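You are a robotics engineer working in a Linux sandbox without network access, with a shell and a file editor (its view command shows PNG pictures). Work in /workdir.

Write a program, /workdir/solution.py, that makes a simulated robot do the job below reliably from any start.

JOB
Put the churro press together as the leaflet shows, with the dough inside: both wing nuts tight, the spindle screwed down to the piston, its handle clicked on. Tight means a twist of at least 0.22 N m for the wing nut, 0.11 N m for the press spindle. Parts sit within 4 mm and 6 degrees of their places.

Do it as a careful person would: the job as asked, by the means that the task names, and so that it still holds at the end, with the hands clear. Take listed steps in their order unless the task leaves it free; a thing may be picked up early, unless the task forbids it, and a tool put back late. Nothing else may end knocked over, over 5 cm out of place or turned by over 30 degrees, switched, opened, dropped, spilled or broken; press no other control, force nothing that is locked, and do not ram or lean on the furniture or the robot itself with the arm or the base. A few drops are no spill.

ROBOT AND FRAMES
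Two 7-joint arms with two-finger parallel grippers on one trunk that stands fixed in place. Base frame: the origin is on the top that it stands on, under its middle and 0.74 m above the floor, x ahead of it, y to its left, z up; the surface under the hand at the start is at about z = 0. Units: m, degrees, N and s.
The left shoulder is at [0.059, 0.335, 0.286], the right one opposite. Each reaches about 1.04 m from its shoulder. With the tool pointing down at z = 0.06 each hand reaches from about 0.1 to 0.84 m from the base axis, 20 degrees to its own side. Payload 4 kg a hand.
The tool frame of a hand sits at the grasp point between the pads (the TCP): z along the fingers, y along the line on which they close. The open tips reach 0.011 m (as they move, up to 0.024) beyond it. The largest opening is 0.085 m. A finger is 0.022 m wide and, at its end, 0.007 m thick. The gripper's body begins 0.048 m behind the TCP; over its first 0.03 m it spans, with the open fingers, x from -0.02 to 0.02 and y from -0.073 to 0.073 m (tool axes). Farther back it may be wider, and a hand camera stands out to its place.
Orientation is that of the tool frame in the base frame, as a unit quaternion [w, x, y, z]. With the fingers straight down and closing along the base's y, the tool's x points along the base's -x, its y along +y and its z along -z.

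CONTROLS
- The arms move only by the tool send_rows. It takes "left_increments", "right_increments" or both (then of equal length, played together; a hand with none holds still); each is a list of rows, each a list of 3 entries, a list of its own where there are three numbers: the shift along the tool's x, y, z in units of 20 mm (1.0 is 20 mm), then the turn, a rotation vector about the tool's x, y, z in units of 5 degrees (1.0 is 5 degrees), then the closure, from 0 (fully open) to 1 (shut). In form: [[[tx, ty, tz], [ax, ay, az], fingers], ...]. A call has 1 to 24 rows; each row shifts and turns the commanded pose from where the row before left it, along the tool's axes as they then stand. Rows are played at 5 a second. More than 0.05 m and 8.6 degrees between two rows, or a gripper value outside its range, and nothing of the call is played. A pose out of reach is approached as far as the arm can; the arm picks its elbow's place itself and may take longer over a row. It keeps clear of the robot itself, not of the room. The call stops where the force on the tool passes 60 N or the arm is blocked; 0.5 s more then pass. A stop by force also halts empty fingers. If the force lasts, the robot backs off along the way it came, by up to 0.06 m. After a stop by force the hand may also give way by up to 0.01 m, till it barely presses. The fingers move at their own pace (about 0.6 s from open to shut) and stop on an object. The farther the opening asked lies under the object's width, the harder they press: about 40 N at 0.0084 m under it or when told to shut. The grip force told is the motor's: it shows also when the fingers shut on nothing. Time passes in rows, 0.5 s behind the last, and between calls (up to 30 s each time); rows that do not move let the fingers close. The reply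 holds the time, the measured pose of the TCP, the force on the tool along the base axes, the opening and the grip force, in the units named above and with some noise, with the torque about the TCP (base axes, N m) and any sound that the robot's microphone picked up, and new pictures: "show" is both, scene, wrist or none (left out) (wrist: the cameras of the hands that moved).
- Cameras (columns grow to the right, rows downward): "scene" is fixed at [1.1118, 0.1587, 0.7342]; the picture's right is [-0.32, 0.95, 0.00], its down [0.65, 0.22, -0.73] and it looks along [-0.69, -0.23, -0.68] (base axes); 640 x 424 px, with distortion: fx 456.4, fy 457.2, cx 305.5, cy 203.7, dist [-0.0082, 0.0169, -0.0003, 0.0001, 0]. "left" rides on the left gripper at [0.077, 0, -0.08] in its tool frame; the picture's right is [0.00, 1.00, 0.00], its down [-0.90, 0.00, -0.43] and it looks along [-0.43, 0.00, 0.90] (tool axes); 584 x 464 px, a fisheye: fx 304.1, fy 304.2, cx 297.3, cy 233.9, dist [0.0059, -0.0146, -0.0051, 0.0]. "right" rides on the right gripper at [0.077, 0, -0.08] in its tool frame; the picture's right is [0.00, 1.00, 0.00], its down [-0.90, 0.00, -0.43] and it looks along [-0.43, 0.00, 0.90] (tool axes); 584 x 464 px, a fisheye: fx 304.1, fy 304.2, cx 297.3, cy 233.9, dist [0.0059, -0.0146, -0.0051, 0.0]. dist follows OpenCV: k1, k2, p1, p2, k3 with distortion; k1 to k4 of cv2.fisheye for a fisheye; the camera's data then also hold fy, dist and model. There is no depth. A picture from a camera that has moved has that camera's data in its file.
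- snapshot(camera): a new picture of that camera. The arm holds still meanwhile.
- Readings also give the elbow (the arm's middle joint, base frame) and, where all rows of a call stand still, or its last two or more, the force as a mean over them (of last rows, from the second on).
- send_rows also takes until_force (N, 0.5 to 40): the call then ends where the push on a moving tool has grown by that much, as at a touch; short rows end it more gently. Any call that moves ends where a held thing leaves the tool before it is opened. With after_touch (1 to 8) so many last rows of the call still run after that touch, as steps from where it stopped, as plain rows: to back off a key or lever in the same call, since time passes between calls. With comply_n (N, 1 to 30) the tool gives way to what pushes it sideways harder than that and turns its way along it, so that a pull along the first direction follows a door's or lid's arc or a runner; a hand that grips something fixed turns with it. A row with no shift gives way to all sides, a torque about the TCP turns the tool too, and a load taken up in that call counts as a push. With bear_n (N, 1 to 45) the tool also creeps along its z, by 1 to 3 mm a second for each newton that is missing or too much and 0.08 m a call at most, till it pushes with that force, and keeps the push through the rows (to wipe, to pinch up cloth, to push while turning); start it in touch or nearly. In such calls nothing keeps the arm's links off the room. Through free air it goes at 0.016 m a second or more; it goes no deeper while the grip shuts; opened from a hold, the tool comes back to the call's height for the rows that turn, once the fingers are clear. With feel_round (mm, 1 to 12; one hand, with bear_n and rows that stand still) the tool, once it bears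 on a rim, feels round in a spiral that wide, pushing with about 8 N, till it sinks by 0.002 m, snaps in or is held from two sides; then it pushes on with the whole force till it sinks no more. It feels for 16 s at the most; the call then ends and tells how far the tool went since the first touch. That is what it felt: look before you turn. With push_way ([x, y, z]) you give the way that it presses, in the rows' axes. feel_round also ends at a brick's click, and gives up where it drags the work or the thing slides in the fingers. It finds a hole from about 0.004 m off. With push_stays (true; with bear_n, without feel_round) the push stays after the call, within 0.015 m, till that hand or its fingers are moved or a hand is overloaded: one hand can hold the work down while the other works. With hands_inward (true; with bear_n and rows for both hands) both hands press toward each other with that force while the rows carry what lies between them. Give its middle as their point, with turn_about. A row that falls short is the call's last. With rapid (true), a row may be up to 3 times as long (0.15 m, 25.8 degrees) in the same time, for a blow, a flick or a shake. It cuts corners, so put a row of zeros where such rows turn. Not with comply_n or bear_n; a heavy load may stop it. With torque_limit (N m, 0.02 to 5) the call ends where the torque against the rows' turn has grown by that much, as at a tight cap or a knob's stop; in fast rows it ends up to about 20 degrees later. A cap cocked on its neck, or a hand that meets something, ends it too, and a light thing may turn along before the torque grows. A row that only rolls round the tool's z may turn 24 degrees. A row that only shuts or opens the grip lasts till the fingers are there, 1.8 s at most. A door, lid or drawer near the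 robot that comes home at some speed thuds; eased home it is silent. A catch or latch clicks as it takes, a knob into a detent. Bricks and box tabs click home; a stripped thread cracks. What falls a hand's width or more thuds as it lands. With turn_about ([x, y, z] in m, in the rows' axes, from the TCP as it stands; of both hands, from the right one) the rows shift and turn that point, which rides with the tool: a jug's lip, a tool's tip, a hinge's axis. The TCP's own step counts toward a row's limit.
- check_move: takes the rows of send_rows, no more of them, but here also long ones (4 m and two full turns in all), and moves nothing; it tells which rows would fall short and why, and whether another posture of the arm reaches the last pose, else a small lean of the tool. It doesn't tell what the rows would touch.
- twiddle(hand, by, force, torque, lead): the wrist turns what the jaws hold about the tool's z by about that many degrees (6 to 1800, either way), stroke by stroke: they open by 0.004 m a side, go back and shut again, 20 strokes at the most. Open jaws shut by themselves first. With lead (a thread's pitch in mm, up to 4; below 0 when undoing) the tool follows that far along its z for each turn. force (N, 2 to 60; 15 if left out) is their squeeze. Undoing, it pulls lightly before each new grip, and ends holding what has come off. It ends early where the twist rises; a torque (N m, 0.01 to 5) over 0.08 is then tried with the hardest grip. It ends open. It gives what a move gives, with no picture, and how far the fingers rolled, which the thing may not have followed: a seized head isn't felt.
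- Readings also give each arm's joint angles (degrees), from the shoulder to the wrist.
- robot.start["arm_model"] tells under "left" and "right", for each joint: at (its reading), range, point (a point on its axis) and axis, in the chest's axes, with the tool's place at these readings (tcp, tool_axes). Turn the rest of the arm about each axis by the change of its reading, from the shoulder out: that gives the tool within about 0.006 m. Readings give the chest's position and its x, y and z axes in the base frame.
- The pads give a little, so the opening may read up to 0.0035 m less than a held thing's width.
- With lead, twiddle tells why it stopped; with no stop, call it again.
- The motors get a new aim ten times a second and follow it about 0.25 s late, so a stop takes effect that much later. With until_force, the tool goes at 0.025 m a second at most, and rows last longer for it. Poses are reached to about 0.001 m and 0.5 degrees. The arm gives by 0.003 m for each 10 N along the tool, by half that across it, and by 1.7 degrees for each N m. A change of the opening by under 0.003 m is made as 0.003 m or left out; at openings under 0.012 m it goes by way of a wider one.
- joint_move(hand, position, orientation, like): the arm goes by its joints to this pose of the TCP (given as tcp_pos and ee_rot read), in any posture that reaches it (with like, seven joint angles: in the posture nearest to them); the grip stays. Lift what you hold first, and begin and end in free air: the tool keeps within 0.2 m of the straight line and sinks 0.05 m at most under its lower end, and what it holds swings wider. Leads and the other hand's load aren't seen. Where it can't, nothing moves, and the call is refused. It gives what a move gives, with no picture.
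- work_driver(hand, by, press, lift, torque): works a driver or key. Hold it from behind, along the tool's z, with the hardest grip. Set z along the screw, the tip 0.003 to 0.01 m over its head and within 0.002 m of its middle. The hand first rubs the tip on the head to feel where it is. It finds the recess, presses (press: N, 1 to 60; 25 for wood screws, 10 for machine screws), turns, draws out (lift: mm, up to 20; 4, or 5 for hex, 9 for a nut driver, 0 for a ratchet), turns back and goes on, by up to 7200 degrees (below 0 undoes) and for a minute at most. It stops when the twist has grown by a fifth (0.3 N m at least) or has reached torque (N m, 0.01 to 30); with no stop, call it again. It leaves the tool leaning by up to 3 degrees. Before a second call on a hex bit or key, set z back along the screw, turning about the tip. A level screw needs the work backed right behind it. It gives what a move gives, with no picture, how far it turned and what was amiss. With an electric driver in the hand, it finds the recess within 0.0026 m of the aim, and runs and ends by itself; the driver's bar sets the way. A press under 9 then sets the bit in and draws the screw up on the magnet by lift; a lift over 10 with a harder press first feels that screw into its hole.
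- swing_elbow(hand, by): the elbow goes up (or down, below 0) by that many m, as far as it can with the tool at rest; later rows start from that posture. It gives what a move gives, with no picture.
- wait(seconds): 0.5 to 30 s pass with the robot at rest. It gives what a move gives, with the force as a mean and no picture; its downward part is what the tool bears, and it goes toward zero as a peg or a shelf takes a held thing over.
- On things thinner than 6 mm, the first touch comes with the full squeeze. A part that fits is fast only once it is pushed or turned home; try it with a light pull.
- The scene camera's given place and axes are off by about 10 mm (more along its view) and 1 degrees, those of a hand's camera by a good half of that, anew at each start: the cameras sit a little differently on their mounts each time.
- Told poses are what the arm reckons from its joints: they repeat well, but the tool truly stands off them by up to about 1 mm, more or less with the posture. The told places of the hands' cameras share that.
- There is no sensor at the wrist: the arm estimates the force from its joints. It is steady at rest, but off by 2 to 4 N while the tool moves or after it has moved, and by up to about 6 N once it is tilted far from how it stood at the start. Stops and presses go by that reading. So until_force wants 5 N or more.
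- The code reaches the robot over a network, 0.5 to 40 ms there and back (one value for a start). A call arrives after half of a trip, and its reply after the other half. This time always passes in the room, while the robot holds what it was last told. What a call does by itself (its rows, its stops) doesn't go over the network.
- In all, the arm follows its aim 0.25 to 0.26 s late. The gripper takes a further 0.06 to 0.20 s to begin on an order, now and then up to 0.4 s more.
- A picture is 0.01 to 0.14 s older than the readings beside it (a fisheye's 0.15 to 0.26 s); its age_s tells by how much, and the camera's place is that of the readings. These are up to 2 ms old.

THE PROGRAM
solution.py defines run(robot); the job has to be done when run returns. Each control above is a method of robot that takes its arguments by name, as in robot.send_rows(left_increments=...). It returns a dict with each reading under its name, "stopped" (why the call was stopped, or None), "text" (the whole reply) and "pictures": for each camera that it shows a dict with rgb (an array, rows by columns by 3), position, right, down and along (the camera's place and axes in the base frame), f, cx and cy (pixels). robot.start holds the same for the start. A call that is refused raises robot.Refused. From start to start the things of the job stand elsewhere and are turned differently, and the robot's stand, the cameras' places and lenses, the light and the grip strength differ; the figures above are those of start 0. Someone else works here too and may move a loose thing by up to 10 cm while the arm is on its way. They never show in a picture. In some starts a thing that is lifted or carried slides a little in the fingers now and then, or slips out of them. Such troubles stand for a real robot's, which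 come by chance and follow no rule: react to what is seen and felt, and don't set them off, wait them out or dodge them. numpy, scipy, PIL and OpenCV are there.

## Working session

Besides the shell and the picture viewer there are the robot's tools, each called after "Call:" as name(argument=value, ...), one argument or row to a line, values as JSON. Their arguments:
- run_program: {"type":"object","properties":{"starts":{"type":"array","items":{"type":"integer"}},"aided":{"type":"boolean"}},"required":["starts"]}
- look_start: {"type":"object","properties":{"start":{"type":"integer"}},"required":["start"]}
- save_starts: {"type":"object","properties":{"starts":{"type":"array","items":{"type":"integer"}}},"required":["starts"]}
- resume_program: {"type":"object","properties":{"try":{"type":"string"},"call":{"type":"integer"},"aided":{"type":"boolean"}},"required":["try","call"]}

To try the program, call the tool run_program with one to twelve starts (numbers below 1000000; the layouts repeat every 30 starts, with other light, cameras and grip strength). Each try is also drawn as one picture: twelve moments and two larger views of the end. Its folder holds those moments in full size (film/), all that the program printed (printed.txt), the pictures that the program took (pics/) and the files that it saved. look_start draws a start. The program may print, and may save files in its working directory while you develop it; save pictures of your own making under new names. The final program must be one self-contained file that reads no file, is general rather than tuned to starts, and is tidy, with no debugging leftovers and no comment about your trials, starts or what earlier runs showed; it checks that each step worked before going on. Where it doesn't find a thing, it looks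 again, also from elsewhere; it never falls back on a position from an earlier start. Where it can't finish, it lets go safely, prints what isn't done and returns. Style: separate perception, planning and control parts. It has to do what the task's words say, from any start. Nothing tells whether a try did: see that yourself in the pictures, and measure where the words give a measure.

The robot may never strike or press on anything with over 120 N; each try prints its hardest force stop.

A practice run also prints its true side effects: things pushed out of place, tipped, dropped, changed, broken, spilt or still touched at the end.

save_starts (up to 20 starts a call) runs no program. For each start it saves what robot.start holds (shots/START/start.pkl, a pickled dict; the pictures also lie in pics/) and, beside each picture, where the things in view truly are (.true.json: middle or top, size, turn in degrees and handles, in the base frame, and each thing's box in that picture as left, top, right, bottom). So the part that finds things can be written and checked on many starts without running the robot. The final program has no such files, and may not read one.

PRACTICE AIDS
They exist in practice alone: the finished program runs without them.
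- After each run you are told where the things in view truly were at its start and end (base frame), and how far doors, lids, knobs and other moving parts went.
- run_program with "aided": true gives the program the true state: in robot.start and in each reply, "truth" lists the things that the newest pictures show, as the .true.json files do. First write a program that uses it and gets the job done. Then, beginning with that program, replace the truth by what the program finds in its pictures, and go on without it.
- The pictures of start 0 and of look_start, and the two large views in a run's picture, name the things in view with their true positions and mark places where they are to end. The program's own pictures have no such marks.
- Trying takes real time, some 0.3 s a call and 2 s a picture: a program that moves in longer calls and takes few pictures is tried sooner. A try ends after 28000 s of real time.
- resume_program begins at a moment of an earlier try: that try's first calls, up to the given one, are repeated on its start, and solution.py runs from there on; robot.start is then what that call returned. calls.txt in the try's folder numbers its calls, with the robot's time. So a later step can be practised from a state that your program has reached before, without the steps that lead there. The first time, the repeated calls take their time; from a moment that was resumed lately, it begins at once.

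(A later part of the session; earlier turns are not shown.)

View /workdir/runs/002_start1/pics/000_scene.png

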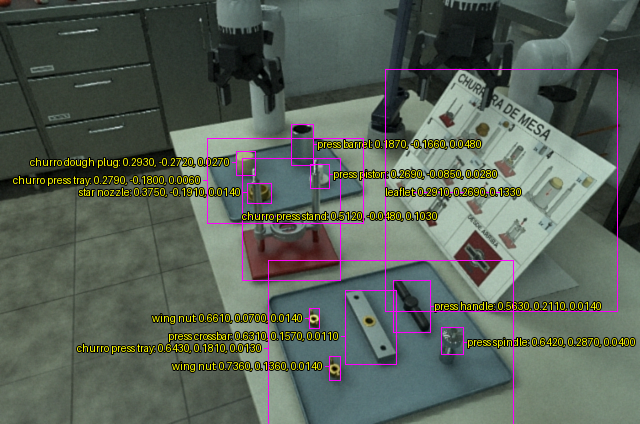

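```bash
cd /workdir; cat > tab.py <<'E'
import json,pickle,collections
D=collections.defaultdict(list)
for s in range(30):
    t=json.load(open(f'shots/{s}/pics/000_scene.true.json'))['things']
    k=collections.Counter()
    for x in t:
        k[x['name']]+=1
        D[x['name']+str(k[x['name']])].append((s,x['centre'],x['size'],x['yaw'],x['tilt']))
for n,v in D.items():
    print(n)
    for r in v: print('  ',r)
E
python3 tab.py; python3 -c "
import pickle
d=pickle.load(open('shots/0/start.pkl','rb'))
for k,v in d.items():
    if k=='pictures': print({c:{a:(b if a!='rgb' else b.shape) for a,b in p.items()} for c,p in v.items()})
    else: print(k,repr(v))
"
```

```text
churro press stand1
   (0, [0.552, -0.056, 0.103], [0.17, 0.14, 0.205], 131.0, 0)
   (1, [0.512, -0.048, 0.103], [0.17, 0.14, 0.205], -52.0, 0)
   (2, [0.472, -0.028, 0.103], [0.17, 0.14, 0.205], 45.0, 0)
   (3, [0.541, 0.035, 0.103], [0.17, 0.14, 0.205], 96.0, 0)
   (4, [0.517, -0.053, 0.103], [0.17, 0.14, 0.205], 146.0, 0)
   (5, [0.46, 0.0, 0.103], [0.17, 0.14, 0.205], 45.0, 0)
   (6, [0.47, -0.002, 0.103], [0.17, 0.14, 0.205], 49.0, 0)
   (7, [0.519, -0.057, 0.103], [0.17, 0.14, 0.205], 165.0, 0)
   (8, [0.464, 0.072, 0.103], [0.17, 0.14, 0.205], 55.0, 0)
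   (9, [0.531, -0.061, 0.103], [0.17, 0.14, 0.205], 135.0, 0)
   (10, [0.47, 0.01, 0.103], [0.17, 0.14, 0.205], 45.0, 0)
   (11, [0.501, -0.038, 0.103], [0.17, 0.14, 0.205], -31.0, 0)
   (12, [0.488, -0.041, 0.103], [0.17, 0.14, 0.205], 39.0, 0)
   (13, [0.523, -0.053, 0.103], [0.17, 0.14, 0.205], 37.0, 0)
   (14, [0.477, -0.03, 0.103], [0.17, 0.14, 0.205], 42.0, 0)
   (15, [0.555, 0.02, 0.103], [0.17, 0.14, 0.205], 90.0, 0)
   (16, [0.492, -0.024, 0.103], [0.17, 0.14, 0.205], 52.0, 0)
   (17, [0.481, -0.031, 0.103], [0.17, 0.14, 0.205], 39.0, 0)
   (18, [0.452, 0.077, 0.103], [0.17, 0.14, 0.205], 132.0, 0)
   (19, [0.486, -0.025, 0.103], [0.17, 0.14, 0.205], 43.0, 0)
   (20, [0.602, -0.081, 0.103], [0.17, 0.14, 0.205], -82.0, 0)
   (21, [0.473, -0.057, 0.103], [0.17, 0.14, 0.205], -46.0, 0)
   (22, [0.424, -0.035, 0.103], [0.17, 0.14, 0.205], 45.0, 0)
   (23, [0.48, -0.036, 0.103], [0.17, 0.14, 0.205], 41.0, 0)
   (24, [0.481, -0.023, 0.103], [0.17, 0.14, 0.205], 43.0, 0)
   (25, [0.493, -0.032, 0.103], [0.17, 0.14, 0.205], -146.0, 0)
   (26, [0.441, -0.034, 0.103], [0.17, 0.14, 0.205], 47.0, 0)
   (27, [0.522, -0.078, 0.103], [0.17, 0.14, 0.205], -127.0, 0)
   (28, [0.51, -0.04, 0.103], [0.17, 0.14, 0.205], 49.0, 0)
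   (29, [0.525, 0.025, 0.103], [0.17, 0.14, 0.205], 90.0, 0)
star nozzle1
   (0, [0.375, -0.191, 0.014], [0.055, 0.055, 0.02], 45.0, 0)
   (1, [0.375, -0.191, 0.014], [0.055, 0.055, 0.02], 45.0, 0)
   (2, [0.375, -0.191, 0.014], [0.055, 0.055, 0.02], 45.0, 0)
   (3, [0.6, -0.17, 0.014], [0.055, 0.055, 0.02], 90.0, 0)
   (4, [0.375, -0.191, 0.014], [0.055, 0.055, 0.02], 45.0, 0)
   (5, [0.375, -0.191, 0.014], [0.055, 0.055, 0.02], 45.0, 0)
   (6, [0.375, -0.191, 0.014], [0.055, 0.055, 0.02], 45.0, 0)
   (7, [0.375, -0.191, 0.014], [0.055, 0.055, 0.02], 45.0, 0)
   (8, [0.615, -0.05, 0.014], [0.055, 0.055, 0.02], 135.0, 0)
   (9, [0.375, -0.191, 0.014], [0.055, 0.055, 0.02], 45.0, 0)
   (10, [0.375, -0.191, 0.014], [0.055, 0.055, 0.02], 45.0, 0)
   (11, [0.375, -0.191, 0.014], [0.055, 0.055, 0.02], 45.0, 0)
   (12, [0.375, -0.191, 0.014], [0.055, 0.055, 0.02], 45.0, 0)
   (13, [0.375, -0.191, 0.014], [0.055, 0.055, 0.02], 45.0, 0)
   (14, [0.375, -0.191, 0.014], [0.055, 0.055, 0.02], 45.0, 0)
   (15, [0.6, -0.17, 0.014], [0.055, 0.055, 0.02], 90.0, 0)
   (16, [0.375, -0.191, 0.014], [0.055, 0.055, 0.02], 45.0, 0)
   (17, [0.375, -0.191, 0.014], [0.055, 0.055, 0.02], 45.0, 0)
   (18, [0.615, -0.05, 0.014], [0.055, 0.055, 0.02], 135.0, 0)
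   (19, [0.375, -0.191, 0.014], [0.055, 0.055, 0.02], 45.0, 0)
   (20, [0.6, -0.27, 0.014], [0.055, 0.055, 0.02], 90.0, 0)
   (21, [0.375, -0.191, 0.014], [0.055, 0.055, 0.02], 45.0, 0)
   (22, [0.339, -0.226, 0.014], [0.055, 0.055, 0.02], 45.0, 0)
   (23, [0.375, -0.191, 0.014], [0.055, 0.055, 0.02], 45.0, 0)
   (24, [0.375, -0.191, 0.014], [0.055, 0.055, 0.02], 45.0, 0)
   (25, [0.375, -0.191, 0.014], [0.055, 0.055, 0.02], 45.0, 0)
   (26, [0.339, -0.226, 0.014], [0.055, 0.055, 0.02], 45.0, 0)
   (27, [0.375, -0.191, 0.014], [0.055, 0.055, 0.02], 45.0, 0)
   (28, [0.375, -0.191, 0.014], [0.055, 0.055, 0.02], 45.0, 0)
   (29, [0.6, -0.17, 0.014], [0.055, 0.055, 0.02], 90.0, 0)
press barrel1
   (0, [0.187, -0.166, 0.048], [0.055, 0.055, 0.088], 45.0, 0)
   (1, [0.187, -0.166, 0.048], [0.055, 0.055, 0.088], 45.0, 0)
   (2, [0.187, -0.166, 0.048], [0.055, 0.055, 0.088], 45.0, 0)
   (3, [0.45, -0.285, 0.048], [0.055, 0.055, 0.088], 90.0, 0)
   (4, [0.187, -0.166, 0.048], [0.055, 0.055, 0.088], 45.0, 0)
   (5, [0.187, -0.166, 0.048], [0.055, 0.055, 0.088], 45.0, 0)
   (6, [0.187, -0.166, 0.048], [0.055, 0.055, 0.088], 45.0, 0)
   (7, [0.187, -0.166, 0.048], [0.055, 0.055, 0.088], 45.0, 0)
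   (8, [0.59, -0.237, 0.048], [0.055, 0.055, 0.088], 135.0, 0)
   (9, [0.187, -0.166, 0.048], [0.055, 0.055, 0.088], 45.0, 0)
   (10, [0.187, -0.166, 0.048], [0.055, 0.055, 0.088], 45.0, 0)
   (11, [0.187, -0.166, 0.048], [0.055, 0.055, 0.088], 45.0, 0)
   (12, [0.187, -0.166, 0.048], [0.055, 0.055, 0.088], 45.0, 0)
   (13, [0.187, -0.166, 0.048], [0.055, 0.055, 0.088], 45.0, 0)
   (14, [0.187, -0.166, 0.048], [0.055, 0.055, 0.088], 45.0, 0)
   (15, [0.45, -0.285, 0.048], [0.055, 0.055, 0.088], 90.0, 0)
   (16, [0.187, -0.166, 0.048], [0.055, 0.055, 0.088], 45.0, 0)
   (17, [0.187, -0.166, 0.048], [0.055, 0.055, 0.088], 45.0, 0)
   (18, [0.59, -0.237, 0.048], [0.055, 0.055, 0.088], 135.0, 0)
   (19, [0.187, -0.166, 0.048], [0.055, 0.055, 0.088], 45.0, 0)
   (20, [0.45, -0.385, 0.048], [0.055, 0.055, 0.088], 90.0, 0)
   (21, [0.187, -0.166, 0.048], [0.055, 0.055, 0.088], 45.0, 0)
   (22, [0.152, -0.202, 0.048], [0.055, 0.055, 0.088], 45.0, 0)
   (23, [0.187, -0.166, 0.048], [0.055, 0.055, 0.088], 45.0, 0)
   (24, [0.187, -0.166, 0.048], [0.055, 0.055, 0.088], 45.0, 0)
   (25, [0.187, -0.166, 0.048], [0.055, 0.055, 0.088], 45.0, 0)
   (26, [0.152, -0.202, 0.048], [0.055, 0.055, 0.088], 45.0, 0)
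   (27, [0.187, -0.166, 0.048], [0.055, 0.055, 0.088], 45.0, 0)
   (28, [0.187, -0.166, 0.048], [0.055, 0.055, 0.088], 45.0, 0)
   (29, [0.45, -0.285, 0.048], [0.055, 0.055, 0.088], 90.0, 0)
churro dough plug1
   (0, [0.293, -0.272, 0.027], [0.044, 0.044, 0.045], 45.0, 0)
   (1, [0.293, -0.272, 0.027], [0.044, 0.044, 0.045], 45.0, 0)
   (2, [0.293, -0.272, 0.027], [0.044, 0.044, 0.045], 45.0, 0)
   (3, [0.6, -0.285, 0.027], [0.044, 0.044, 0.045], 90.0, 0)
   (4, [0.293, -0.272, 0.027], [0.044, 0.044, 0.045], 45.0, 0)
   (5, [0.293, -0.272, 0.027], [0.044, 0.044, 0.045], 45.0, 0)
   (6, [0.293, -0.272, 0.027], [0.044, 0.044, 0.045], 45.0, 0)
   (7, [0.293, -0.272, 0.027], [0.044, 0.044, 0.045], 45.0, 0)
   (8, [0.696, -0.131, 0.027], [0.044, 0.044, 0.045], 135.0, 0)
   (9, [0.293, -0.272, 0.027], [0.044, 0.044, 0.045], 45.0, 0)
   (10, [0.293, -0.272, 0.027], [0.044, 0.044, 0.045], 45.0, 0)
   (11, [0.293, -0.272, 0.027], [0.044, 0.044, 0.045], 45.0, 0)
   (12, [0.293, -0.272, 0.027], [0.044, 0.044, 0.045], 45.0, 0)
   (13, [0.293, -0.272, 0.027], [0.044, 0.044, 0.045], 45.0, 0)
   (14, [0.293, -0.272, 0.027], [0.044, 0.044, 0.045], 45.0, 0)
   (15, [0.6, -0.285, 0.027], [0.044, 0.044, 0.045], 90.0, 0)
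   (16, [0.293, -0.272, 0.027], [0.044, 0.044, 0.045], 45.0, 0)
   (17, [0.293, -0.272, 0.027], [0.044, 0.044, 0.045], 45.0, 0)
   (18, [0.696, -0.131, 0.027], [0.044, 0.044, 0.045], 135.0, 0)
   (19, [0.293, -0.272, 0.027], [0.044, 0.044, 0.045], 45.0, 0)
   (20, [0.6, -0.385, 0.027], [0.044, 0.044, 0.045], 90.0, 0)
   (21, [0.293, -0.272, 0.027], [0.044, 0.044, 0.045], 45.0, 0)
   (22, [0.258, -0.308, 0.027], [0.044, 0.044, 0.045], 45.0, 0)
   (23, [0.293, -0.272, 0.027], [0.044, 0.044, 0.045], 45.0, 0)
   (24, [0.293, -0.272, 0.027], [0.044, 0.044, 0.045], 45.0, 0)
   (25, [0.293, -0.272, 0.027], [0.044, 0.044, 0.045], 45.0, 0)
   (26, [0.258, -0.308, 0.027], [0.044, 0.044, 0.045], 45.0, 0)
   (27, [0.293, -0.272, 0.027], [0.044, 0.044, 0.045], 45.0, 0)
   (28, [0.293, -0.272, 0.027], [0.044, 0.044, 0.045], 45.0, 0)
   (29, [0.6, -0.285, 0.027], [0.044, 0.044, 0.045], 90.0, 0)
press piston1
   (0, [0.269, -0.085, 0.028], [0.046, 0.046, 0.048], 45.0, 0)
   (1, [0.269, -0.085, 0.028], [0.046, 0.046, 0.048], 45.0, 0)
   (2, [0.269, -0.085, 0.028], [0.046, 0.046, 0.048], 45.0, 0)
   (3, [0.45, -0.17, 0.028], [0.046, 0.046, 0.048], 90.0, 0)
   (4, [0.269, -0.085, 0.028], [0.046, 0.046, 0.048], 45.0, 0)
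   (5, [0.269, -0.085, 0.028], [0.046, 0.046, 0.048], 45.0, 0)
   (6, [0.269, -0.085, 0.028], [0.046, 0.046, 0.048], 45.0, 0)
   (7, [0.269, -0.085, 0.028], [0.046, 0.046, 0.048], 45.0, 0)
   (8, [0.509, -0.156, 0.028], [0.046, 0.046, 0.048], 135.0, 0)
   (9, [0.269, -0.085, 0.028], [0.046, 0.046, 0.048], 45.0, 0)
   (10, [0.269, -0.085, 0.028], [0.046, 0.046, 0.048], 45.0, 0)
   (11, [0.269, -0.085, 0.028], [0.046, 0.046, 0.048], 45.0, 0)
   (12, [0.269, -0.085, 0.028], [0.046, 0.046, 0.048], 45.0, 0)
   (13, [0.269, -0.085, 0.028], [0.046, 0.046, 0.048], 45.0, 0)
   (14, [0.269, -0.085, 0.028], [0.046, 0.046, 0.048], 45.0, 0)
   (15, [0.45, -0.17, 0.028], [0.046, 0.046, 0.048], 90.0, 0)
   (16, [0.269, -0.085, 0.028], [0.046, 0.046, 0.048], 45.0, 0)
   (17, [0.269, -0.085, 0.028], [0.046, 0.046, 0.048], 45.0, 0)
   (18, [0.509, -0.156, 0.028], [0.046, 0.046, 0.048], 135.0, 0)
   (19, [0.269, -0.085, 0.028], [0.046, 0.046, 0.048], 45.0, 0)
   (20, [0.45, -0.27, 0.028], [0.046, 0.046, 0.048], 90.0, 0)
   (21, [0.269, -0.085, 0.028], [0.046, 0.046, 0.048], 45.0, 0)
   (22, [0.233, -0.12, 0.028], [0.046, 0.046, 0.048], 45.0, 0)
   (23, [0.269, -0.085, 0.028], [0.046, 0.046, 0.048], 45.0, 0)
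   (24, [0.269, -0.085, 0.028], [0.046, 0.046, 0.048], 45.0, 0)
   (25, [0.269, -0.085, 0.028], [0.046, 0.046, 0.048], 45.0, 0)
   (26, [0.233, -0.12, 0.028], [0.046, 0.046, 0.048], 45.0, 0)
   (27, [0.269, -0.085, 0.028], [0.046, 0.046, 0.048], 45.0, 0)
   (28, [0.269, -0.085, 0.028], [0.046, 0.046, 0.048], 45.0, 0)
   (29, [0.45, -0.17, 0.028], [0.046, 0.046, 0.048], 90.0, 0)
press crossbar1
   (0, [0.629, 0.155, 0.011], [0.14, 0.03, 0.014], 45.0, 0)
   (1, [0.631, 0.157, 0.011], [0.14, 0.03, 0.014], 42.0, 0)
   (2, [0.613, 0.155, 0.011], [0.14, 0.03, 0.014], 44.0, 0)
   (3, [0.54, 0.256, 0.011], [0.14, 0.03, 0.014], 88.0, 0)
   (4, [0.63, 0.156, 0.011], [0.14, 0.03, 0.014], 41.0, 0)
   (5, [0.63, 0.17, 0.011], [0.14, 0.03, 0.014], 39.0, 0)
   (6, [0.629, 0.155, 0.011], [0.14, 0.03, 0.014], 45.0, 0)
   (7, [0.624, 0.168, 0.011], [0.14, 0.03, 0.014], 44.0, 0)
   (8, [0.294, 0.234, 0.011], [0.14, 0.03, 0.014], 133.0, 0)
   (9, [0.643, 0.16, 0.011], [0.14, 0.03, 0.014], 37.0, 0)
   (10, [0.655, 0.148, 0.011], [0.14, 0.03, 0.014], 38.0, 0)
   (11, [0.629, 0.155, 0.011], [0.14, 0.03, 0.014], 45.0, 0)
   (12, [0.625, 0.155, 0.011], [0.14, 0.03, 0.014], 47.0, 0)
   (13, [0.652, 0.145, 0.011], [0.14, 0.03, 0.014], 42.0, 0)
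   (14, [0.631, 0.138, 0.011], [0.14, 0.03, 0.014], 42.0, 0)
   (15, [0.547, 0.246, 0.011], [0.14, 0.03, 0.014], 92.0, 0)
   (16, [0.659, 0.136, 0.011], [0.14, 0.03, 0.014], 43.0, 0)
   (17, [0.629, 0.155, 0.011], [0.14, 0.03, 0.014], 45.0, 0)
   (18, [0.273, 0.22, 0.011], [0.14, 0.03, 0.014], 133.0, 0)
   (19, [0.651, 0.144, 0.011], [0.14, 0.03, 0.014], 39.0, 0)
   (20, [0.563, 0.153, 0.011], [0.14, 0.03, 0.014], 88.0, 0)
   (21, [0.618, 0.148, 0.011], [0.14, 0.03, 0.014], 34.0, 0)
   (22, [0.588, 0.132, 0.011], [0.14, 0.03, 0.014], 40.0, 0)
   (23, [0.647, 0.127, 0.011], [0.14, 0.03, 0.014], 43.0, 0)
   (24, [0.647, 0.155, 0.011], [0.14, 0.03, 0.014], 40.0, 0)
   (25, [0.632, 0.155, 0.011], [0.14, 0.03, 0.014], 43.0, 0)
   (26, [0.594, 0.12, 0.011], [0.14, 0.03, 0.014], 45.0, 0)
   (27, [0.648, 0.122, 0.011], [0.14, 0.03, 0.014], 41.0, 0)
   (28, [0.629, 0.155, 0.011], [0.14, 0.03, 0.014], 45.0, 0)
   (29, [0.559, 0.254, 0.011], [0.14, 0.03, 0.014], 85.0, 0)
wing nut1
   (0, [0.665, 0.071, 0.014], [0.038, 0.017, 0.02], 45.0, 0)
   (1, [0.661, 0.07, 0.014], [0.038, 0.017, 0.02], 42.0, 0)
   (2, [0.646, 0.07, 0.014], [0.038, 0.017, 0.02], 44.0, 0)
   (3, [0.624, 0.219, 0.014], [0.038, 0.017, 0.02], 88.0, 0)
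   (4, [0.659, 0.069, 0.014], [0.038, 0.017, 0.02], 41.0, 0)
   (5, [0.655, 0.081, 0.014], [0.038, 0.017, 0.02], 39.0, 0)
   (6, [0.665, 0.071, 0.014], [0.038, 0.017, 0.02], 45.0, 0)
   (7, [0.659, 0.083, 0.014], [0.038, 0.017, 0.02], 44.0, 0)
   (8, [0.38, 0.265, 0.014], [0.038, 0.017, 0.02], 133.0, 0)
   (9, [0.666, 0.071, 0.014], [0.038, 0.017, 0.02], 37.0, 0)
   (10, [0.679, 0.06, 0.014], [0.038, 0.017, 0.02], 38.0, 0)
   (11, [0.665, 0.071, 0.014], [0.038, 0.017, 0.02], 45.0, 0)
   (12, [0.664, 0.072, 0.014], [0.038, 0.017, 0.02], 47.0, 0)
   (13, [0.683, 0.059, 0.014], [0.038, 0.017, 0.02], 42.0, 0)
   (14, [0.663, 0.051, 0.014], [0.038, 0.017, 0.02], 42.0, 0)
   (15, [0.633, 0.214, 0.014], [0.038, 0.017, 0.02], 92.0, 0)
   (16, [0.692, 0.05, 0.014], [0.038, 0.017, 0.02], 43.0, 0)
   (17, [0.665, 0.071, 0.014], [0.038, 0.017, 0.02], 45.0, 0)
   (18, [0.359, 0.252, 0.014], [0.038, 0.017, 0.02], 133.0, 0)
   (19, [0.678, 0.056, 0.014], [0.038, 0.017, 0.02], 39.0, 0)
   (20, [0.647, 0.115, 0.014], [0.038, 0.017, 0.02], 88.0, 0)
   (21, [0.637, 0.058, 0.014], [0.038, 0.017, 0.02], 34.0, 0)
   (22, [0.615, 0.044, 0.014], [0.038, 0.017, 0.02], 40.0, 0)
   (23, [0.679, 0.041, 0.014], [0.038, 0.017, 0.02], 43.0, 0)
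   (24, [0.675, 0.067, 0.014], [0.038, 0.017, 0.02], 40.0, 0)
   (25, [0.665, 0.069, 0.014], [0.038, 0.017, 0.02], 43.0, 0)
   (26, [0.629, 0.035, 0.014], [0.038, 0.017, 0.02], 45.0, 0)
   (27, [0.677, 0.035, 0.014], [0.038, 0.017, 0.02], 41.0, 0)
   (28, [0.665, 0.071, 0.014], [0.038, 0.017, 0.02], 45.0, 0)
   (29, [0.641, 0.212, 0.014], [0.038, 0.017, 0.02], 85.0, 0)
wing nut2
   (0, [0.735, 0.141, 0.014], [0.038, 0.017, 0.02], 45.0, 0)
   (1, [0.736, 0.136, 0.014], [0.038, 0.017, 0.02], 42.0, 0)
   (2, [0.718, 0.139, 0.014], [0.038, 0.017, 0.02], 44.0, 0)
   (3, [0.627, 0.319, 0.014], [0.038, 0.017, 0.02], 88.0, 0)
   (4, [0.734, 0.135, 0.014], [0.038, 0.017, 0.02], 41.0, 0)
   (5, [0.734, 0.144, 0.014], [0.038, 0.017, 0.02], 39.0, 0)
   (6, [0.735, 0.141, 0.014], [0.038, 0.017, 0.02], 45.0, 0)
   (7, [0.73, 0.153, 0.014], [0.038, 0.017, 0.02], 44.0, 0)
   (8, [0.312, 0.339, 0.014], [0.038, 0.017, 0.02], 133.0, 0)
   (9, [0.746, 0.131, 0.014], [0.038, 0.017, 0.02], 37.0, 0)
   (10, [0.758, 0.121, 0.014], [0.038, 0.017, 0.02], 38.0, 0)
   (11, [0.735, 0.141, 0.014], [0.038, 0.017, 0.02], 45.0, 0)
   (12, [0.732, 0.145, 0.014], [0.038, 0.017, 0.02], 47.0, 0)
   (13, [0.757, 0.126, 0.014], [0.038, 0.017, 0.02], 42.0, 0)
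   (14, [0.736, 0.119, 0.014], [0.038, 0.017, 0.02], 42.0, 0)
   (15, [0.63, 0.314, 0.014], [0.038, 0.017, 0.02], 92.0, 0)
   (16, [0.765, 0.119, 0.014], [0.038, 0.017, 0.02], 43.0, 0)
   (17, [0.735, 0.141, 0.014], [0.038, 0.017, 0.02], 45.0, 0)
   (18, [0.291, 0.325, 0.014], [0.038, 0.017, 0.02], 133.0, 0)
   (19, [0.755, 0.119, 0.014], [0.038, 0.017, 0.02], 39.0, 0)
   (20, [0.65, 0.215, 0.014], [0.038, 0.017, 0.02], 88.0, 0)
   (21, [0.719, 0.115, 0.014], [0.038, 0.017, 0.02], 34.0, 0)
   (22, [0.692, 0.108, 0.014], [0.038, 0.017, 0.02], 40.0, 0)
   (23, [0.753, 0.109, 0.014], [0.038, 0.017, 0.02], 43.0, 0)
   (24, [0.751, 0.132, 0.014], [0.038, 0.017, 0.02], 40.0, 0)
   (25, [0.738, 0.137, 0.014], [0.038, 0.017, 0.02], 43.0, 0)
   (26, [0.7, 0.106, 0.014], [0.038, 0.017, 0.02], 45.0, 0)
   (27, [0.752, 0.101, 0.014], [0.038, 0.017, 0.02], 41.0, 0)
   (28, [0.735, 0.141, 0.014], [0.038, 0.017, 0.02], 45.0, 0)
   (29, [0.65, 0.311, 0.014], [0.038, 0.017, 0.02], 85.0, 0)
press spindle1
   (0, [0.633, 0.286, 0.04], [0.03, 0.03, 0.072], 45.0, 0)
   (1, [0.642, 0.287, 0.04], [0.03, 0.03, 0.072], 42.0, 0)
   (2, [0.619, 0.286, 0.04], [0.03, 0.03, 0.072], 44.0, 0)
   (3, [0.453, 0.354, 0.04], [0.03, 0.03, 0.072], 88.0, 0)
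   (4, [0.642, 0.286, 0.04], [0.03, 0.03, 0.072], 41.0, 0)
   (5, [0.648, 0.299, 0.04], [0.03, 0.03, 0.072], 39.0, 0)
   (6, [0.633, 0.286, 0.04], [0.03, 0.03, 0.072], 45.0, 0)
   (7, [0.629, 0.299, 0.04], [0.03, 0.03, 0.072], 44.0, 0)
   (8, [0.163, 0.243, 0.04], [0.03, 0.03, 0.072], 133.0, 0)
   (9, [0.666, 0.289, 0.04], [0.03, 0.03, 0.072], 37.0, 0)
   (10, [0.674, 0.278, 0.04], [0.03, 0.03, 0.072], 38.0, 0)
   (11, [0.633, 0.286, 0.04], [0.03, 0.03, 0.072], 45.0, 0)
   (12, [0.624, 0.286, 0.04], [0.03, 0.03, 0.072], 47.0, 0)
   (13, [0.663, 0.276, 0.04], [0.03, 0.03, 0.072], 42.0, 0)
   (14, [0.64, 0.268, 0.04], [0.03, 0.03, 0.072], 42.0, 0)
   (15, [0.454, 0.339, 0.04], [0.03, 0.03, 0.072], 92.0, 0)
   (16, [0.666, 0.267, 0.04], [0.03, 0.03, 0.072], 43.0, 0)
   (17, [0.633, 0.286, 0.04], [0.03, 0.03, 0.072], 45.0, 0)
   (18, [0.143, 0.228, 0.04], [0.03, 0.03, 0.072], 133.0, 0)
   (19, [0.668, 0.274, 0.04], [0.03, 0.03, 0.072], 39.0, 0)
   (20, [0.476, 0.25, 0.04], [0.03, 0.03, 0.072], 88.0, 0)
   (21, [0.645, 0.276, 0.04], [0.03, 0.03, 0.072], 34.0, 0)
   (22, [0.603, 0.262, 0.04], [0.03, 0.03, 0.072], 40.0, 0)
   (23, [0.655, 0.258, 0.04], [0.03, 0.03, 0.072], 43.0, 0)
   (24, [0.661, 0.285, 0.04], [0.03, 0.03, 0.072], 40.0, 0)
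   (25, [0.64, 0.285, 0.04], [0.03, 0.03, 0.072], 43.0, 0)
   (26, [0.598, 0.251, 0.04], [0.03, 0.03, 0.072], 45.0, 0)
   (27, [0.66, 0.252, 0.04], [0.03, 0.03, 0.072], 41.0, 0)
   (28, [0.633, 0.286, 0.04], [0.03, 0.03, 0.072], 45.0, 0)
   (29, [0.478, 0.357, 0.04], [0.03, 0.03, 0.072], 85.0, 0)
press handle1
   (0, [0.559, 0.205, 0.014], [0.11, 0.024, 0.02], 45.0, 0)
   (1, [0.563, 0.211, 0.014], [0.11, 0.024, 0.02], 42.0, 0)
   (2, [0.543, 0.206, 0.014], [0.11, 0.024, 0.02], 44.0, 0)
   (3, [0.455, 0.244, 0.014], [0.11, 0.024, 0.02], 88.0, 0)
   (4, [0.563, 0.21, 0.014], [0.11, 0.024, 0.02], 41.0, 0)
   (5, [0.565, 0.227, 0.014], [0.11, 0.024, 0.02], 39.0, 0)
   (6, [0.559, 0.205, 0.014], [0.11, 0.024, 0.02], 45.0, 0)
   (7, [0.554, 0.218, 0.014], [0.11, 0.024, 0.02], 44.0, 0)
   (8, [0.241, 0.165, 0.014], [0.11, 0.024, 0.02], 133.0, 0)
   (9, [0.58, 0.219, 0.014], [0.11, 0.024, 0.02], 37.0, 0)
   (10, [0.59, 0.206, 0.014], [0.11, 0.024, 0.02], 38.0, 0)
   (11, [0.559, 0.205, 0.014], [0.11, 0.024, 0.02], 45.0, 0)
   (12, [0.553, 0.202, 0.014], [0.11, 0.024, 0.02], 47.0, 0)
   (13, [0.584, 0.198, 0.014], [0.11, 0.024, 0.02], 42.0, 0)
   (14, [0.563, 0.19, 0.014], [0.11, 0.024, 0.02], 42.0, 0)
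   (15, [0.462, 0.229, 0.014], [0.11, 0.024, 0.02], 92.0, 0)
   (16, [0.59, 0.188, 0.014], [0.11, 0.024, 0.02], 43.0, 0)
   (17, [0.559, 0.205, 0.014], [0.11, 0.024, 0.02], 45.0, 0)
   (18, [0.221, 0.151, 0.014], [0.11, 0.024, 0.02], 133.0, 0)
   (19, [0.586, 0.2, 0.014], [0.11, 0.024, 0.02], 39.0, 0)
   (20, [0.477, 0.14, 0.014], [0.11, 0.024, 0.02], 88.0, 0)
   (21, [0.557, 0.21, 0.014], [0.11, 0.024, 0.02], 34.0, 0)
   (22, [0.522, 0.188, 0.014], [0.11, 0.024, 0.02], 40.0, 0)
   (23, [0.578, 0.179, 0.014], [0.11, 0.024, 0.02], 43.0, 0)
   (24, [0.58, 0.21, 0.014], [0.11, 0.024, 0.02], 40.0, 0)
   (25, [0.563, 0.207, 0.014], [0.11, 0.024, 0.02], 43.0, 0)
   (26, [0.523, 0.17, 0.014], [0.11, 0.024, 0.02], 45.0, 0)
   (27, [0.58, 0.176, 0.014], [0.11, 0.024, 0.02], 41.0, 0)
   (28, [0.559, 0.205, 0.014], [0.11, 0.024, 0.02], 45.0, 0)
   (29, [0.473, 0.247, 0.014], [0.11, 0.024, 0.02], 85.0, 0)
leaflet1
   (0, [0.238, 0.209, 0.133], [0.42, 0.193, 0.265], 46.0, 0)
   (1, [0.291, 0.269, 0.133], [0.42, 0.193, 0.265], 41.0, 0)
   (2, [0.223, 0.207, 0.133], [0.42, 0.193, 0.265], 40.0, 0)
   (3, [0.226, -0.044, 0.133], [0.42, 0.193, 0.265], 90.0, 0)
   (4, [0.226, 0.211, 0.133], [0.42, 0.193, 0.265], 46.0, 0)
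   (5, [0.254, 0.25, 0.133], [0.42, 0.193, 0.265], 51.0, 0)
   (6, [0.277, 0.261, 0.133], [0.42, 0.193, 0.265], 46.0, 0)
   (7, [0.231, 0.224, 0.133], [0.42, 0.193, 0.265], 40.0, 0)
   (8, [0.278, -0.256, 0.133], [0.42, 0.193, 0.265], 138.0, 0)
   (9, [0.243, 0.231, 0.133], [0.42, 0.193, 0.265], 48.0, 0)
   (10, [0.298, 0.294, 0.133], [0.42, 0.193, 0.265], 47.0, 0)
   (11, [0.227, 0.208, 0.133], [0.42, 0.193, 0.265], 46.0, 0)
   (12, [0.215, 0.204, 0.133], [0.42, 0.193, 0.265], 49.0, 0)
   (13, [0.212, 0.201, 0.133], [0.42, 0.193, 0.265], 41.0, 0)
   (14, [0.231, 0.208, 0.133], [0.42, 0.193, 0.265], 43.0, 0)
   (15, [0.217, -0.038, 0.133], [0.42, 0.193, 0.265], 92.0, 0)
   (16, [0.289, 0.285, 0.133], [0.42, 0.193, 0.265], 42.0, 0)
   (17, [0.249, 0.221, 0.133], [0.42, 0.193, 0.265], 44.0, 0)
   (18, [0.285, -0.257, 0.133], [0.42, 0.193, 0.265], 138.0, 0)
   (19, [0.214, 0.21, 0.133], [0.42, 0.193, 0.265], 42.0, 0)
   (20, [0.205, -0.036, 0.133], [0.42, 0.193, 0.265], 86.0, 0)
   (21, [0.239, 0.218, 0.133], [0.42, 0.193, 0.265], 46.0, 0)
   (22, [0.221, 0.216, 0.133], [0.42, 0.193, 0.265], 52.0, 0)
   (23, [0.2, 0.188, 0.133], [0.42, 0.193, 0.265], 46.0, 0)
   (24, [0.253, 0.22, 0.133], [0.42, 0.193, 0.265], 46.0, 0)
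   (25, [0.28, 0.269, 0.133], [0.42, 0.193, 0.265], 40.0, 0)
   (26, [0.224, 0.19, 0.133], [0.42, 0.193, 0.265], 45.0, 0)
   (27, [0.232, 0.226, 0.133], [0.42, 0.193, 0.265], 40.0, 0)
   (28, [0.23, 0.224, 0.133], [0.42, 0.193, 0.265], 52.0, 0)
   (29, [0.205, -0.05, 0.133], [0.42, 0.193, 0.265], 83.0, 0)
churro press tray1
   (0, [0.279, -0.18, 0.006], [0.27, 0.32, 0.012], 45.0, 0)
   (1, [0.279, -0.18, 0.006], [0.27, 0.32, 0.012], 45.0, 0)
   (2, [0.624, 0.18, 0.013], [0.27, 0.32, 0.026], 44.0, 0)
   (3, [0.525, -0.23, 0.006], [0.27, 0.32, 0.012], 90.0, 0)
   (4, [0.279, -0.18, 0.006], [0.27, 0.32, 0.012], 45.0, 0)
   (5, [0.279, -0.18, 0.006], [0.27, 0.32, 0.012], 45.0, 0)
   (6, [0.64, 0.18, 0.013], [0.27, 0.32, 0.026], 45.0, 0)
   (7, [0.279, -0.18, 0.006], [0.27, 0.32, 0.012], 45.0, 0)
   (8, [0.269, 0.245, 0.013], [0.27, 0.32, 0.026], 133.0, 0)
   (9, [0.279, -0.18, 0.006], [0.27, 0.32, 0.012], 45.0, 0)
   (10, [0.279, -0.18, 0.006], [0.27, 0.32, 0.012], 45.0, 0)
   (11, [0.279, -0.18, 0.006], [0.27, 0.32, 0.012], 45.0, 0)
   (12, [0.635, 0.18, 0.013], [0.27, 0.32, 0.026], 47.0, 0)
   (13, [0.664, 0.17, 0.013], [0.27, 0.32, 0.026], 42.0, 0)
   (14, [0.279, -0.18, 0.006], [0.27, 0.32, 0.012], 45.0, 0)
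   (15, [0.536, 0.271, 0.013], [0.27, 0.32, 0.026], 92.0, 0)
   (16, [0.67, 0.16, 0.013], [0.27, 0.32, 0.026], 43.0, 0)
   (17, [0.279, -0.18, 0.006], [0.27, 0.32, 0.012], 45.0, 0)
   (18, [0.249, 0.231, 0.013], [0.27, 0.32, 0.026], 133.0, 0)
   (19, [0.279, -0.18, 0.006], [0.27, 0.32, 0.012], 45.0, 0)
   (20, [0.525, -0.33, 0.006], [0.27, 0.32, 0.012], 90.0, 0)
   (21, [0.279, -0.18, 0.006], [0.27, 0.32, 0.012], 45.0, 0)
   (22, [0.6, 0.156, 0.013], [0.27, 0.32, 0.026], 40.0, 0)
   (23, [0.279, -0.18, 0.006], [0.27, 0.32, 0.012], 45.0, 0)
   (24, [0.279, -0.18, 0.006], [0.27, 0.32, 0.012], 45.0, 0)
   (25, [0.279, -0.18, 0.006], [0.27, 0.32, 0.012], 45.0, 0)
   (26, [0.605, 0.145, 0.013], [0.27, 0.32, 0.026], 45.0, 0)
   (27, [0.279, -0.18, 0.006], [0.27, 0.32, 0.012], 45.0, 0)
   (28, [0.64, 0.18, 0.013], [0.27, 0.32, 0.026], 45.0, 0)
   (29, [0.552, 0.28, 0.013], [0.27, 0.32, 0.026], 85.0, 0)
churro press tray2
   (0, [0.64, 0.18, 0.013], [0.27, 0.32, 0.026], 45.0, 0)
   (1, [0.643, 0.181, 0.013], [0.27, 0.32, 0.026], 42.0, 0)
   (2, [0.279, -0.18, 0.006], [0.27, 0.32, 0.012], 45.0, 0)
   (3, [0.531, 0.281, 0.013], [0.27, 0.32, 0.026], 88.0, 0)
   (4, [0.642, 0.18, 0.013], [0.27, 0.32, 0.026], 41.0, 0)
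   (5, [0.643, 0.193, 0.013], [0.27, 0.32, 0.026], 39.0, 0)
   (6, [0.279, -0.18, 0.006], [0.27, 0.32, 0.012], 45.0, 0)
   (7, [0.635, 0.192, 0.013], [0.27, 0.32, 0.026], 44.0, 0)
   (8, [0.605, -0.145, 0.006], [0.27, 0.32, 0.012], 135.0, 0)
   (9, [0.657, 0.183, 0.013], [0.27, 0.32, 0.026], 37.0, 0)
   (10, [0.668, 0.172, 0.013], [0.27, 0.32, 0.026], 38.0, 0)
   (11, [0.64, 0.18, 0.013], [0.27, 0.32, 0.026], 45.0, 0)
   (12, [0.279, -0.18, 0.006], [0.27, 0.32, 0.012], 45.0, 0)
   (13, [0.279, -0.18, 0.006], [0.27, 0.32, 0.012], 45.0, 0)
   (14, [0.643, 0.162, 0.013], [0.27, 0.32, 0.026], 42.0, 0)
   (15, [0.525, -0.23, 0.006], [0.27, 0.32, 0.012], 90.0, 0)
   (16, [0.279, -0.18, 0.006], [0.27, 0.32, 0.012], 45.0, 0)
   (18, [0.605, -0.145, 0.006], [0.27, 0.32, 0.012], 135.0, 0)
   (19, [0.664, 0.167, 0.013], [0.27, 0.32, 0.026], 39.0, 0)
   (20, [0.554, 0.178, 0.013], [0.27, 0.32, 0.026], 88.0, 0)
   (21, [0.633, 0.17, 0.013], [0.27, 0.32, 0.026], 34.0, 0)
   (22, [0.244, -0.216, 0.006], [0.27, 0.32, 0.012], 45.0, 0)
   (23, [0.658, 0.152, 0.013], [0.27, 0.32, 0.026], 43.0, 0)
   (24, [0.659, 0.178, 0.013], [0.27, 0.32, 0.026], 40.0, 0)
   (25, [0.644, 0.179, 0.013], [0.27, 0.32, 0.026], 43.0, 0)
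   (26, [0.244, -0.216, 0.006], [0.27, 0.32, 0.012], 45.0, 0)
   (27, [0.66, 0.146, 0.013], [0.27, 0.32, 0.026], 41.0, 0)
   (28, [0.279, -0.18, 0.006], [0.27, 0.32, 0.012], 45.0, 0)
   (29, [0.525, -0.23, 0.006], [0.27, 0.32, 0.012], 90.0, 0)
stopped None
text 'time_s: 0.0\nleft_tcp_pos: [0.417, 0.1946, 0.3656]\nleft_ee_rot: [0.0, 0.0, 1.0, 0.0]\nleft_contact_force: [0.0, 0.0, 0.0]\nleft_torque: [0.0, 0.0, 0.0]\nleft_finger_gap: 0.0852\nleft_grasp_force: 0.1\nleft_joint angles: [-8.6, 12.3, -37.1, 84.4, 7.4, 85.7, 151.7]\nleft_elbow: [0.144, 0.3487, 0.698]\nright_tcp_pos: [0.429, -0.165, 0.351]\nright_ee_rot: [0.001, 0.0, 1.0, 0.001]\nright_contact_force: [0.0, 0.0, 0.0]\nright_torque: [0.0, 0.0, 0.0]\nright_finger_gap: 0.0852\nright_grasp_force: 0.0\nright_joint angles: [-5.6, 16.6, -40.3, 83.0, 10.7, 84.3, 145.4]\nright_elbow: [0.175, -0.348, 0.69]\nchest position: [0.0001, 0.0, 0.2858]\nchest axes: [[1.0, -0.0002, 0.0], [0.0002, 1.0, 0.0], [0.0, 0.0, 1.0]]'
time_s 0.0
left_tcp_pos [0.417, 0.1946, 0.3656]
left_ee_rot [0.0, 0.0, 1.0, 0.0]
left_contact_force [0.0, 0.0, 0.0]
left_torque [0.0, 0.0, 0.0]
left_finger_gap 0.0852
left_grasp_force 0.1
left_joint angles [-8.6, 12.3, -37.1, 84.4, 7.4, 85.7, 151.7]
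left_elbow [0.144, 0.3487, 0.698]
right_tcp_pos [0.429, -0.165, 0.351]
right_ee_rot [0.001, 0.0, 1.0, 0.001]
right_contact_force [0.0, 0.0, 0.0]
right_torque [0.0, 0.0, 0.0]
right_finger_gap 0.0852
right_grasp_force 0.0
right_joint angles [-5.6, 16.6, -40.3, 83.0, 10.7, 84.3, 145.4]
right_elbow [0.175, -0.348, 0.69]
chest position [0.0001, 0.0, 0.2858]
chest axes [[1.0, -0.0002, 0.0], [0.0002, 1.0, 0.0], [0.0, 0.0, 1.0]]
{'scene': {'position': array([1.1118, 0.1587, 0.7342]), 'right': array([-0.318 ,  0.9481,  0.    ]), 'down': array([ 0.6479,  0.2173, -0.73  ]), 'along': array([-0.6922, -0.2321, -0.6834]), 'f': 456.4, 'cx': 305.5, 'cy': 203.7, 'fy': 457.2, 'dist': array([-0.0082,  0.0169, -0.0003,  0.0001,  0.    ]), 'model': 'radial', 'age_s': 0.082, 'rgb': (424, 640, 3)}, 'right': {'position': array([ 0.3521, -0.1653,  0.4301]), 'right': array([7.0e-04, 1.0e+00, 2.6e-03]), 'down': array([ 0.903 , -0.0017,  0.4296]), 'along': array([ 0.4296,  0.002 , -0.903 ]), 'f': 304.1, 'cx': 297.3, 'cy': 233.9, 'fy': 304.2, 'dist': array([ 0.0059, -0.0146, -0.0051,  0.    ]), 'model': 'fisheye', 'age_s': 0.202, 'rgb': (464, 584, 3)}, 'left': {'position': array([0.3389, 0.1953, 0.4456]), 'right': array([9.0e-04, 1.0e+00, 1.5e-03]), 'down': array([ 0.9031, -0.0014,  0.4294]), 'along': array([ 4.294e-01,  9.000e-04, -9.031e-01]), 'f': 304.1, 'cx': 297.3, 'cy': 233.9, 'fy': 304.2, 'dist': array([ 0.0059, -0.0146, -0.0051,  0.    ]), 'model': 'fisheye', 'age_s': 0.235, 'rgb': (464, 584, 3)}}
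arm_model {'left': {'at': [-8.64, 12.32, -37.07, 84.43, 7.41, 85.7, 151.67], 'range': [[-175.0, 175.0], [-126.0, 126.0], [-175.0, 175.0], [2.0, 145.0], [-175.0, 175.0], [-117.0, 117.0], [-175.0, 175.0]], 'point': [[0.06, 0.33, -0.1283], [0.0592, 0.3353, 0.0], [0.1026, 0.3484, 0.2056], [0.144, 0.3495, 0.4119], [0.324, 0.2452, 0.3972], [0.4169, 0.1949, 0.3893], [0.4169, 0.1948, 0.2219]], 'axis': [[0.0, 0.0, -1.0], [-0.1503, 0.9886, 0.0], [0.2109, 0.0321, 0.977], [0.4623, 0.8774, -0.1286], [0.8777, -0.4734, -0.0745], [0.4747, 0.8801, 0.0], [0.0005, -0.0002, -1.0]], 'slides': [False, False, False, False, False, False, False], 'tcp': [0.417, 0.1947, 0.0798], 'tool_axes': [[-1.0, 0.0002, -0.0005], [0.0002, 1.0, -0.0002], [0.0005, -0.0002, -1.0]]}, 'right': {'at': [-5.61, 16.6, -40.34, 82.95, 10.7, 84.27, 145.42], 'range': [[-175.0, 175.0], [-126.0, 126.0], [-175.0, 175.0], [2.0, 145.0], [-175.0, 175.0], [-117.0, 117.0], [-175.0, 175.0]], 'point': [[0.06, -0.33, -0.1283], [0.0595, -0.3353, 0.0], [0.1187, -0.3476, 0.2016], [0.175, -0.3482, 0.4044], [0.3423, -0.2252, 0.3851], [0.429, -0.1652, 0.3746], [0.429, -0.1649, 0.2072]], 'axis': [[0.0, 0.0, 1.0], [0.0977, 0.9952, 0.0], [-0.2844, 0.0279, -0.9583], [-0.5429, 0.8192, 0.185], [-0.8191, -0.5651, 0.0986], [-0.5678, 0.8231, 0.0002], [-0.0009, -0.0009, 1.0]], 'slides': [False, False, False, False, False, False, False], 'tcp': [0.4292, -0.1648, 0.0651], 'tool_axes': [[-1.0, -0.0003, -0.0009], [-0.0003, 1.0, 0.0009], [0.0009, 0.0009, -1.0]]}}
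```

```bash
cd /workdir; python3 -c "
import pickle,numpy as np,cv2
ims=[]
for s in range(30):
    d=pickle.load(open(f'shots/{s}/start.pkl','rb'))
    im=d['pictures']['scene']['rgb'].copy()
    cv2.putText(im,str(s),(5,25),0,0.9,(255,255,0),2)
    ims.append(cv2.resize(im,(480,318),interpolation=cv2.INTER_AREA))
for k in range(2):
    g=np.vstack([np.hstack(ims[k*15+r*3:k*15+r*3+3]) for r in range(5)])
    cv2.imwrite(f'pics/all{k}.png',g[...,::-1])
"
```

```text
(no output)
```

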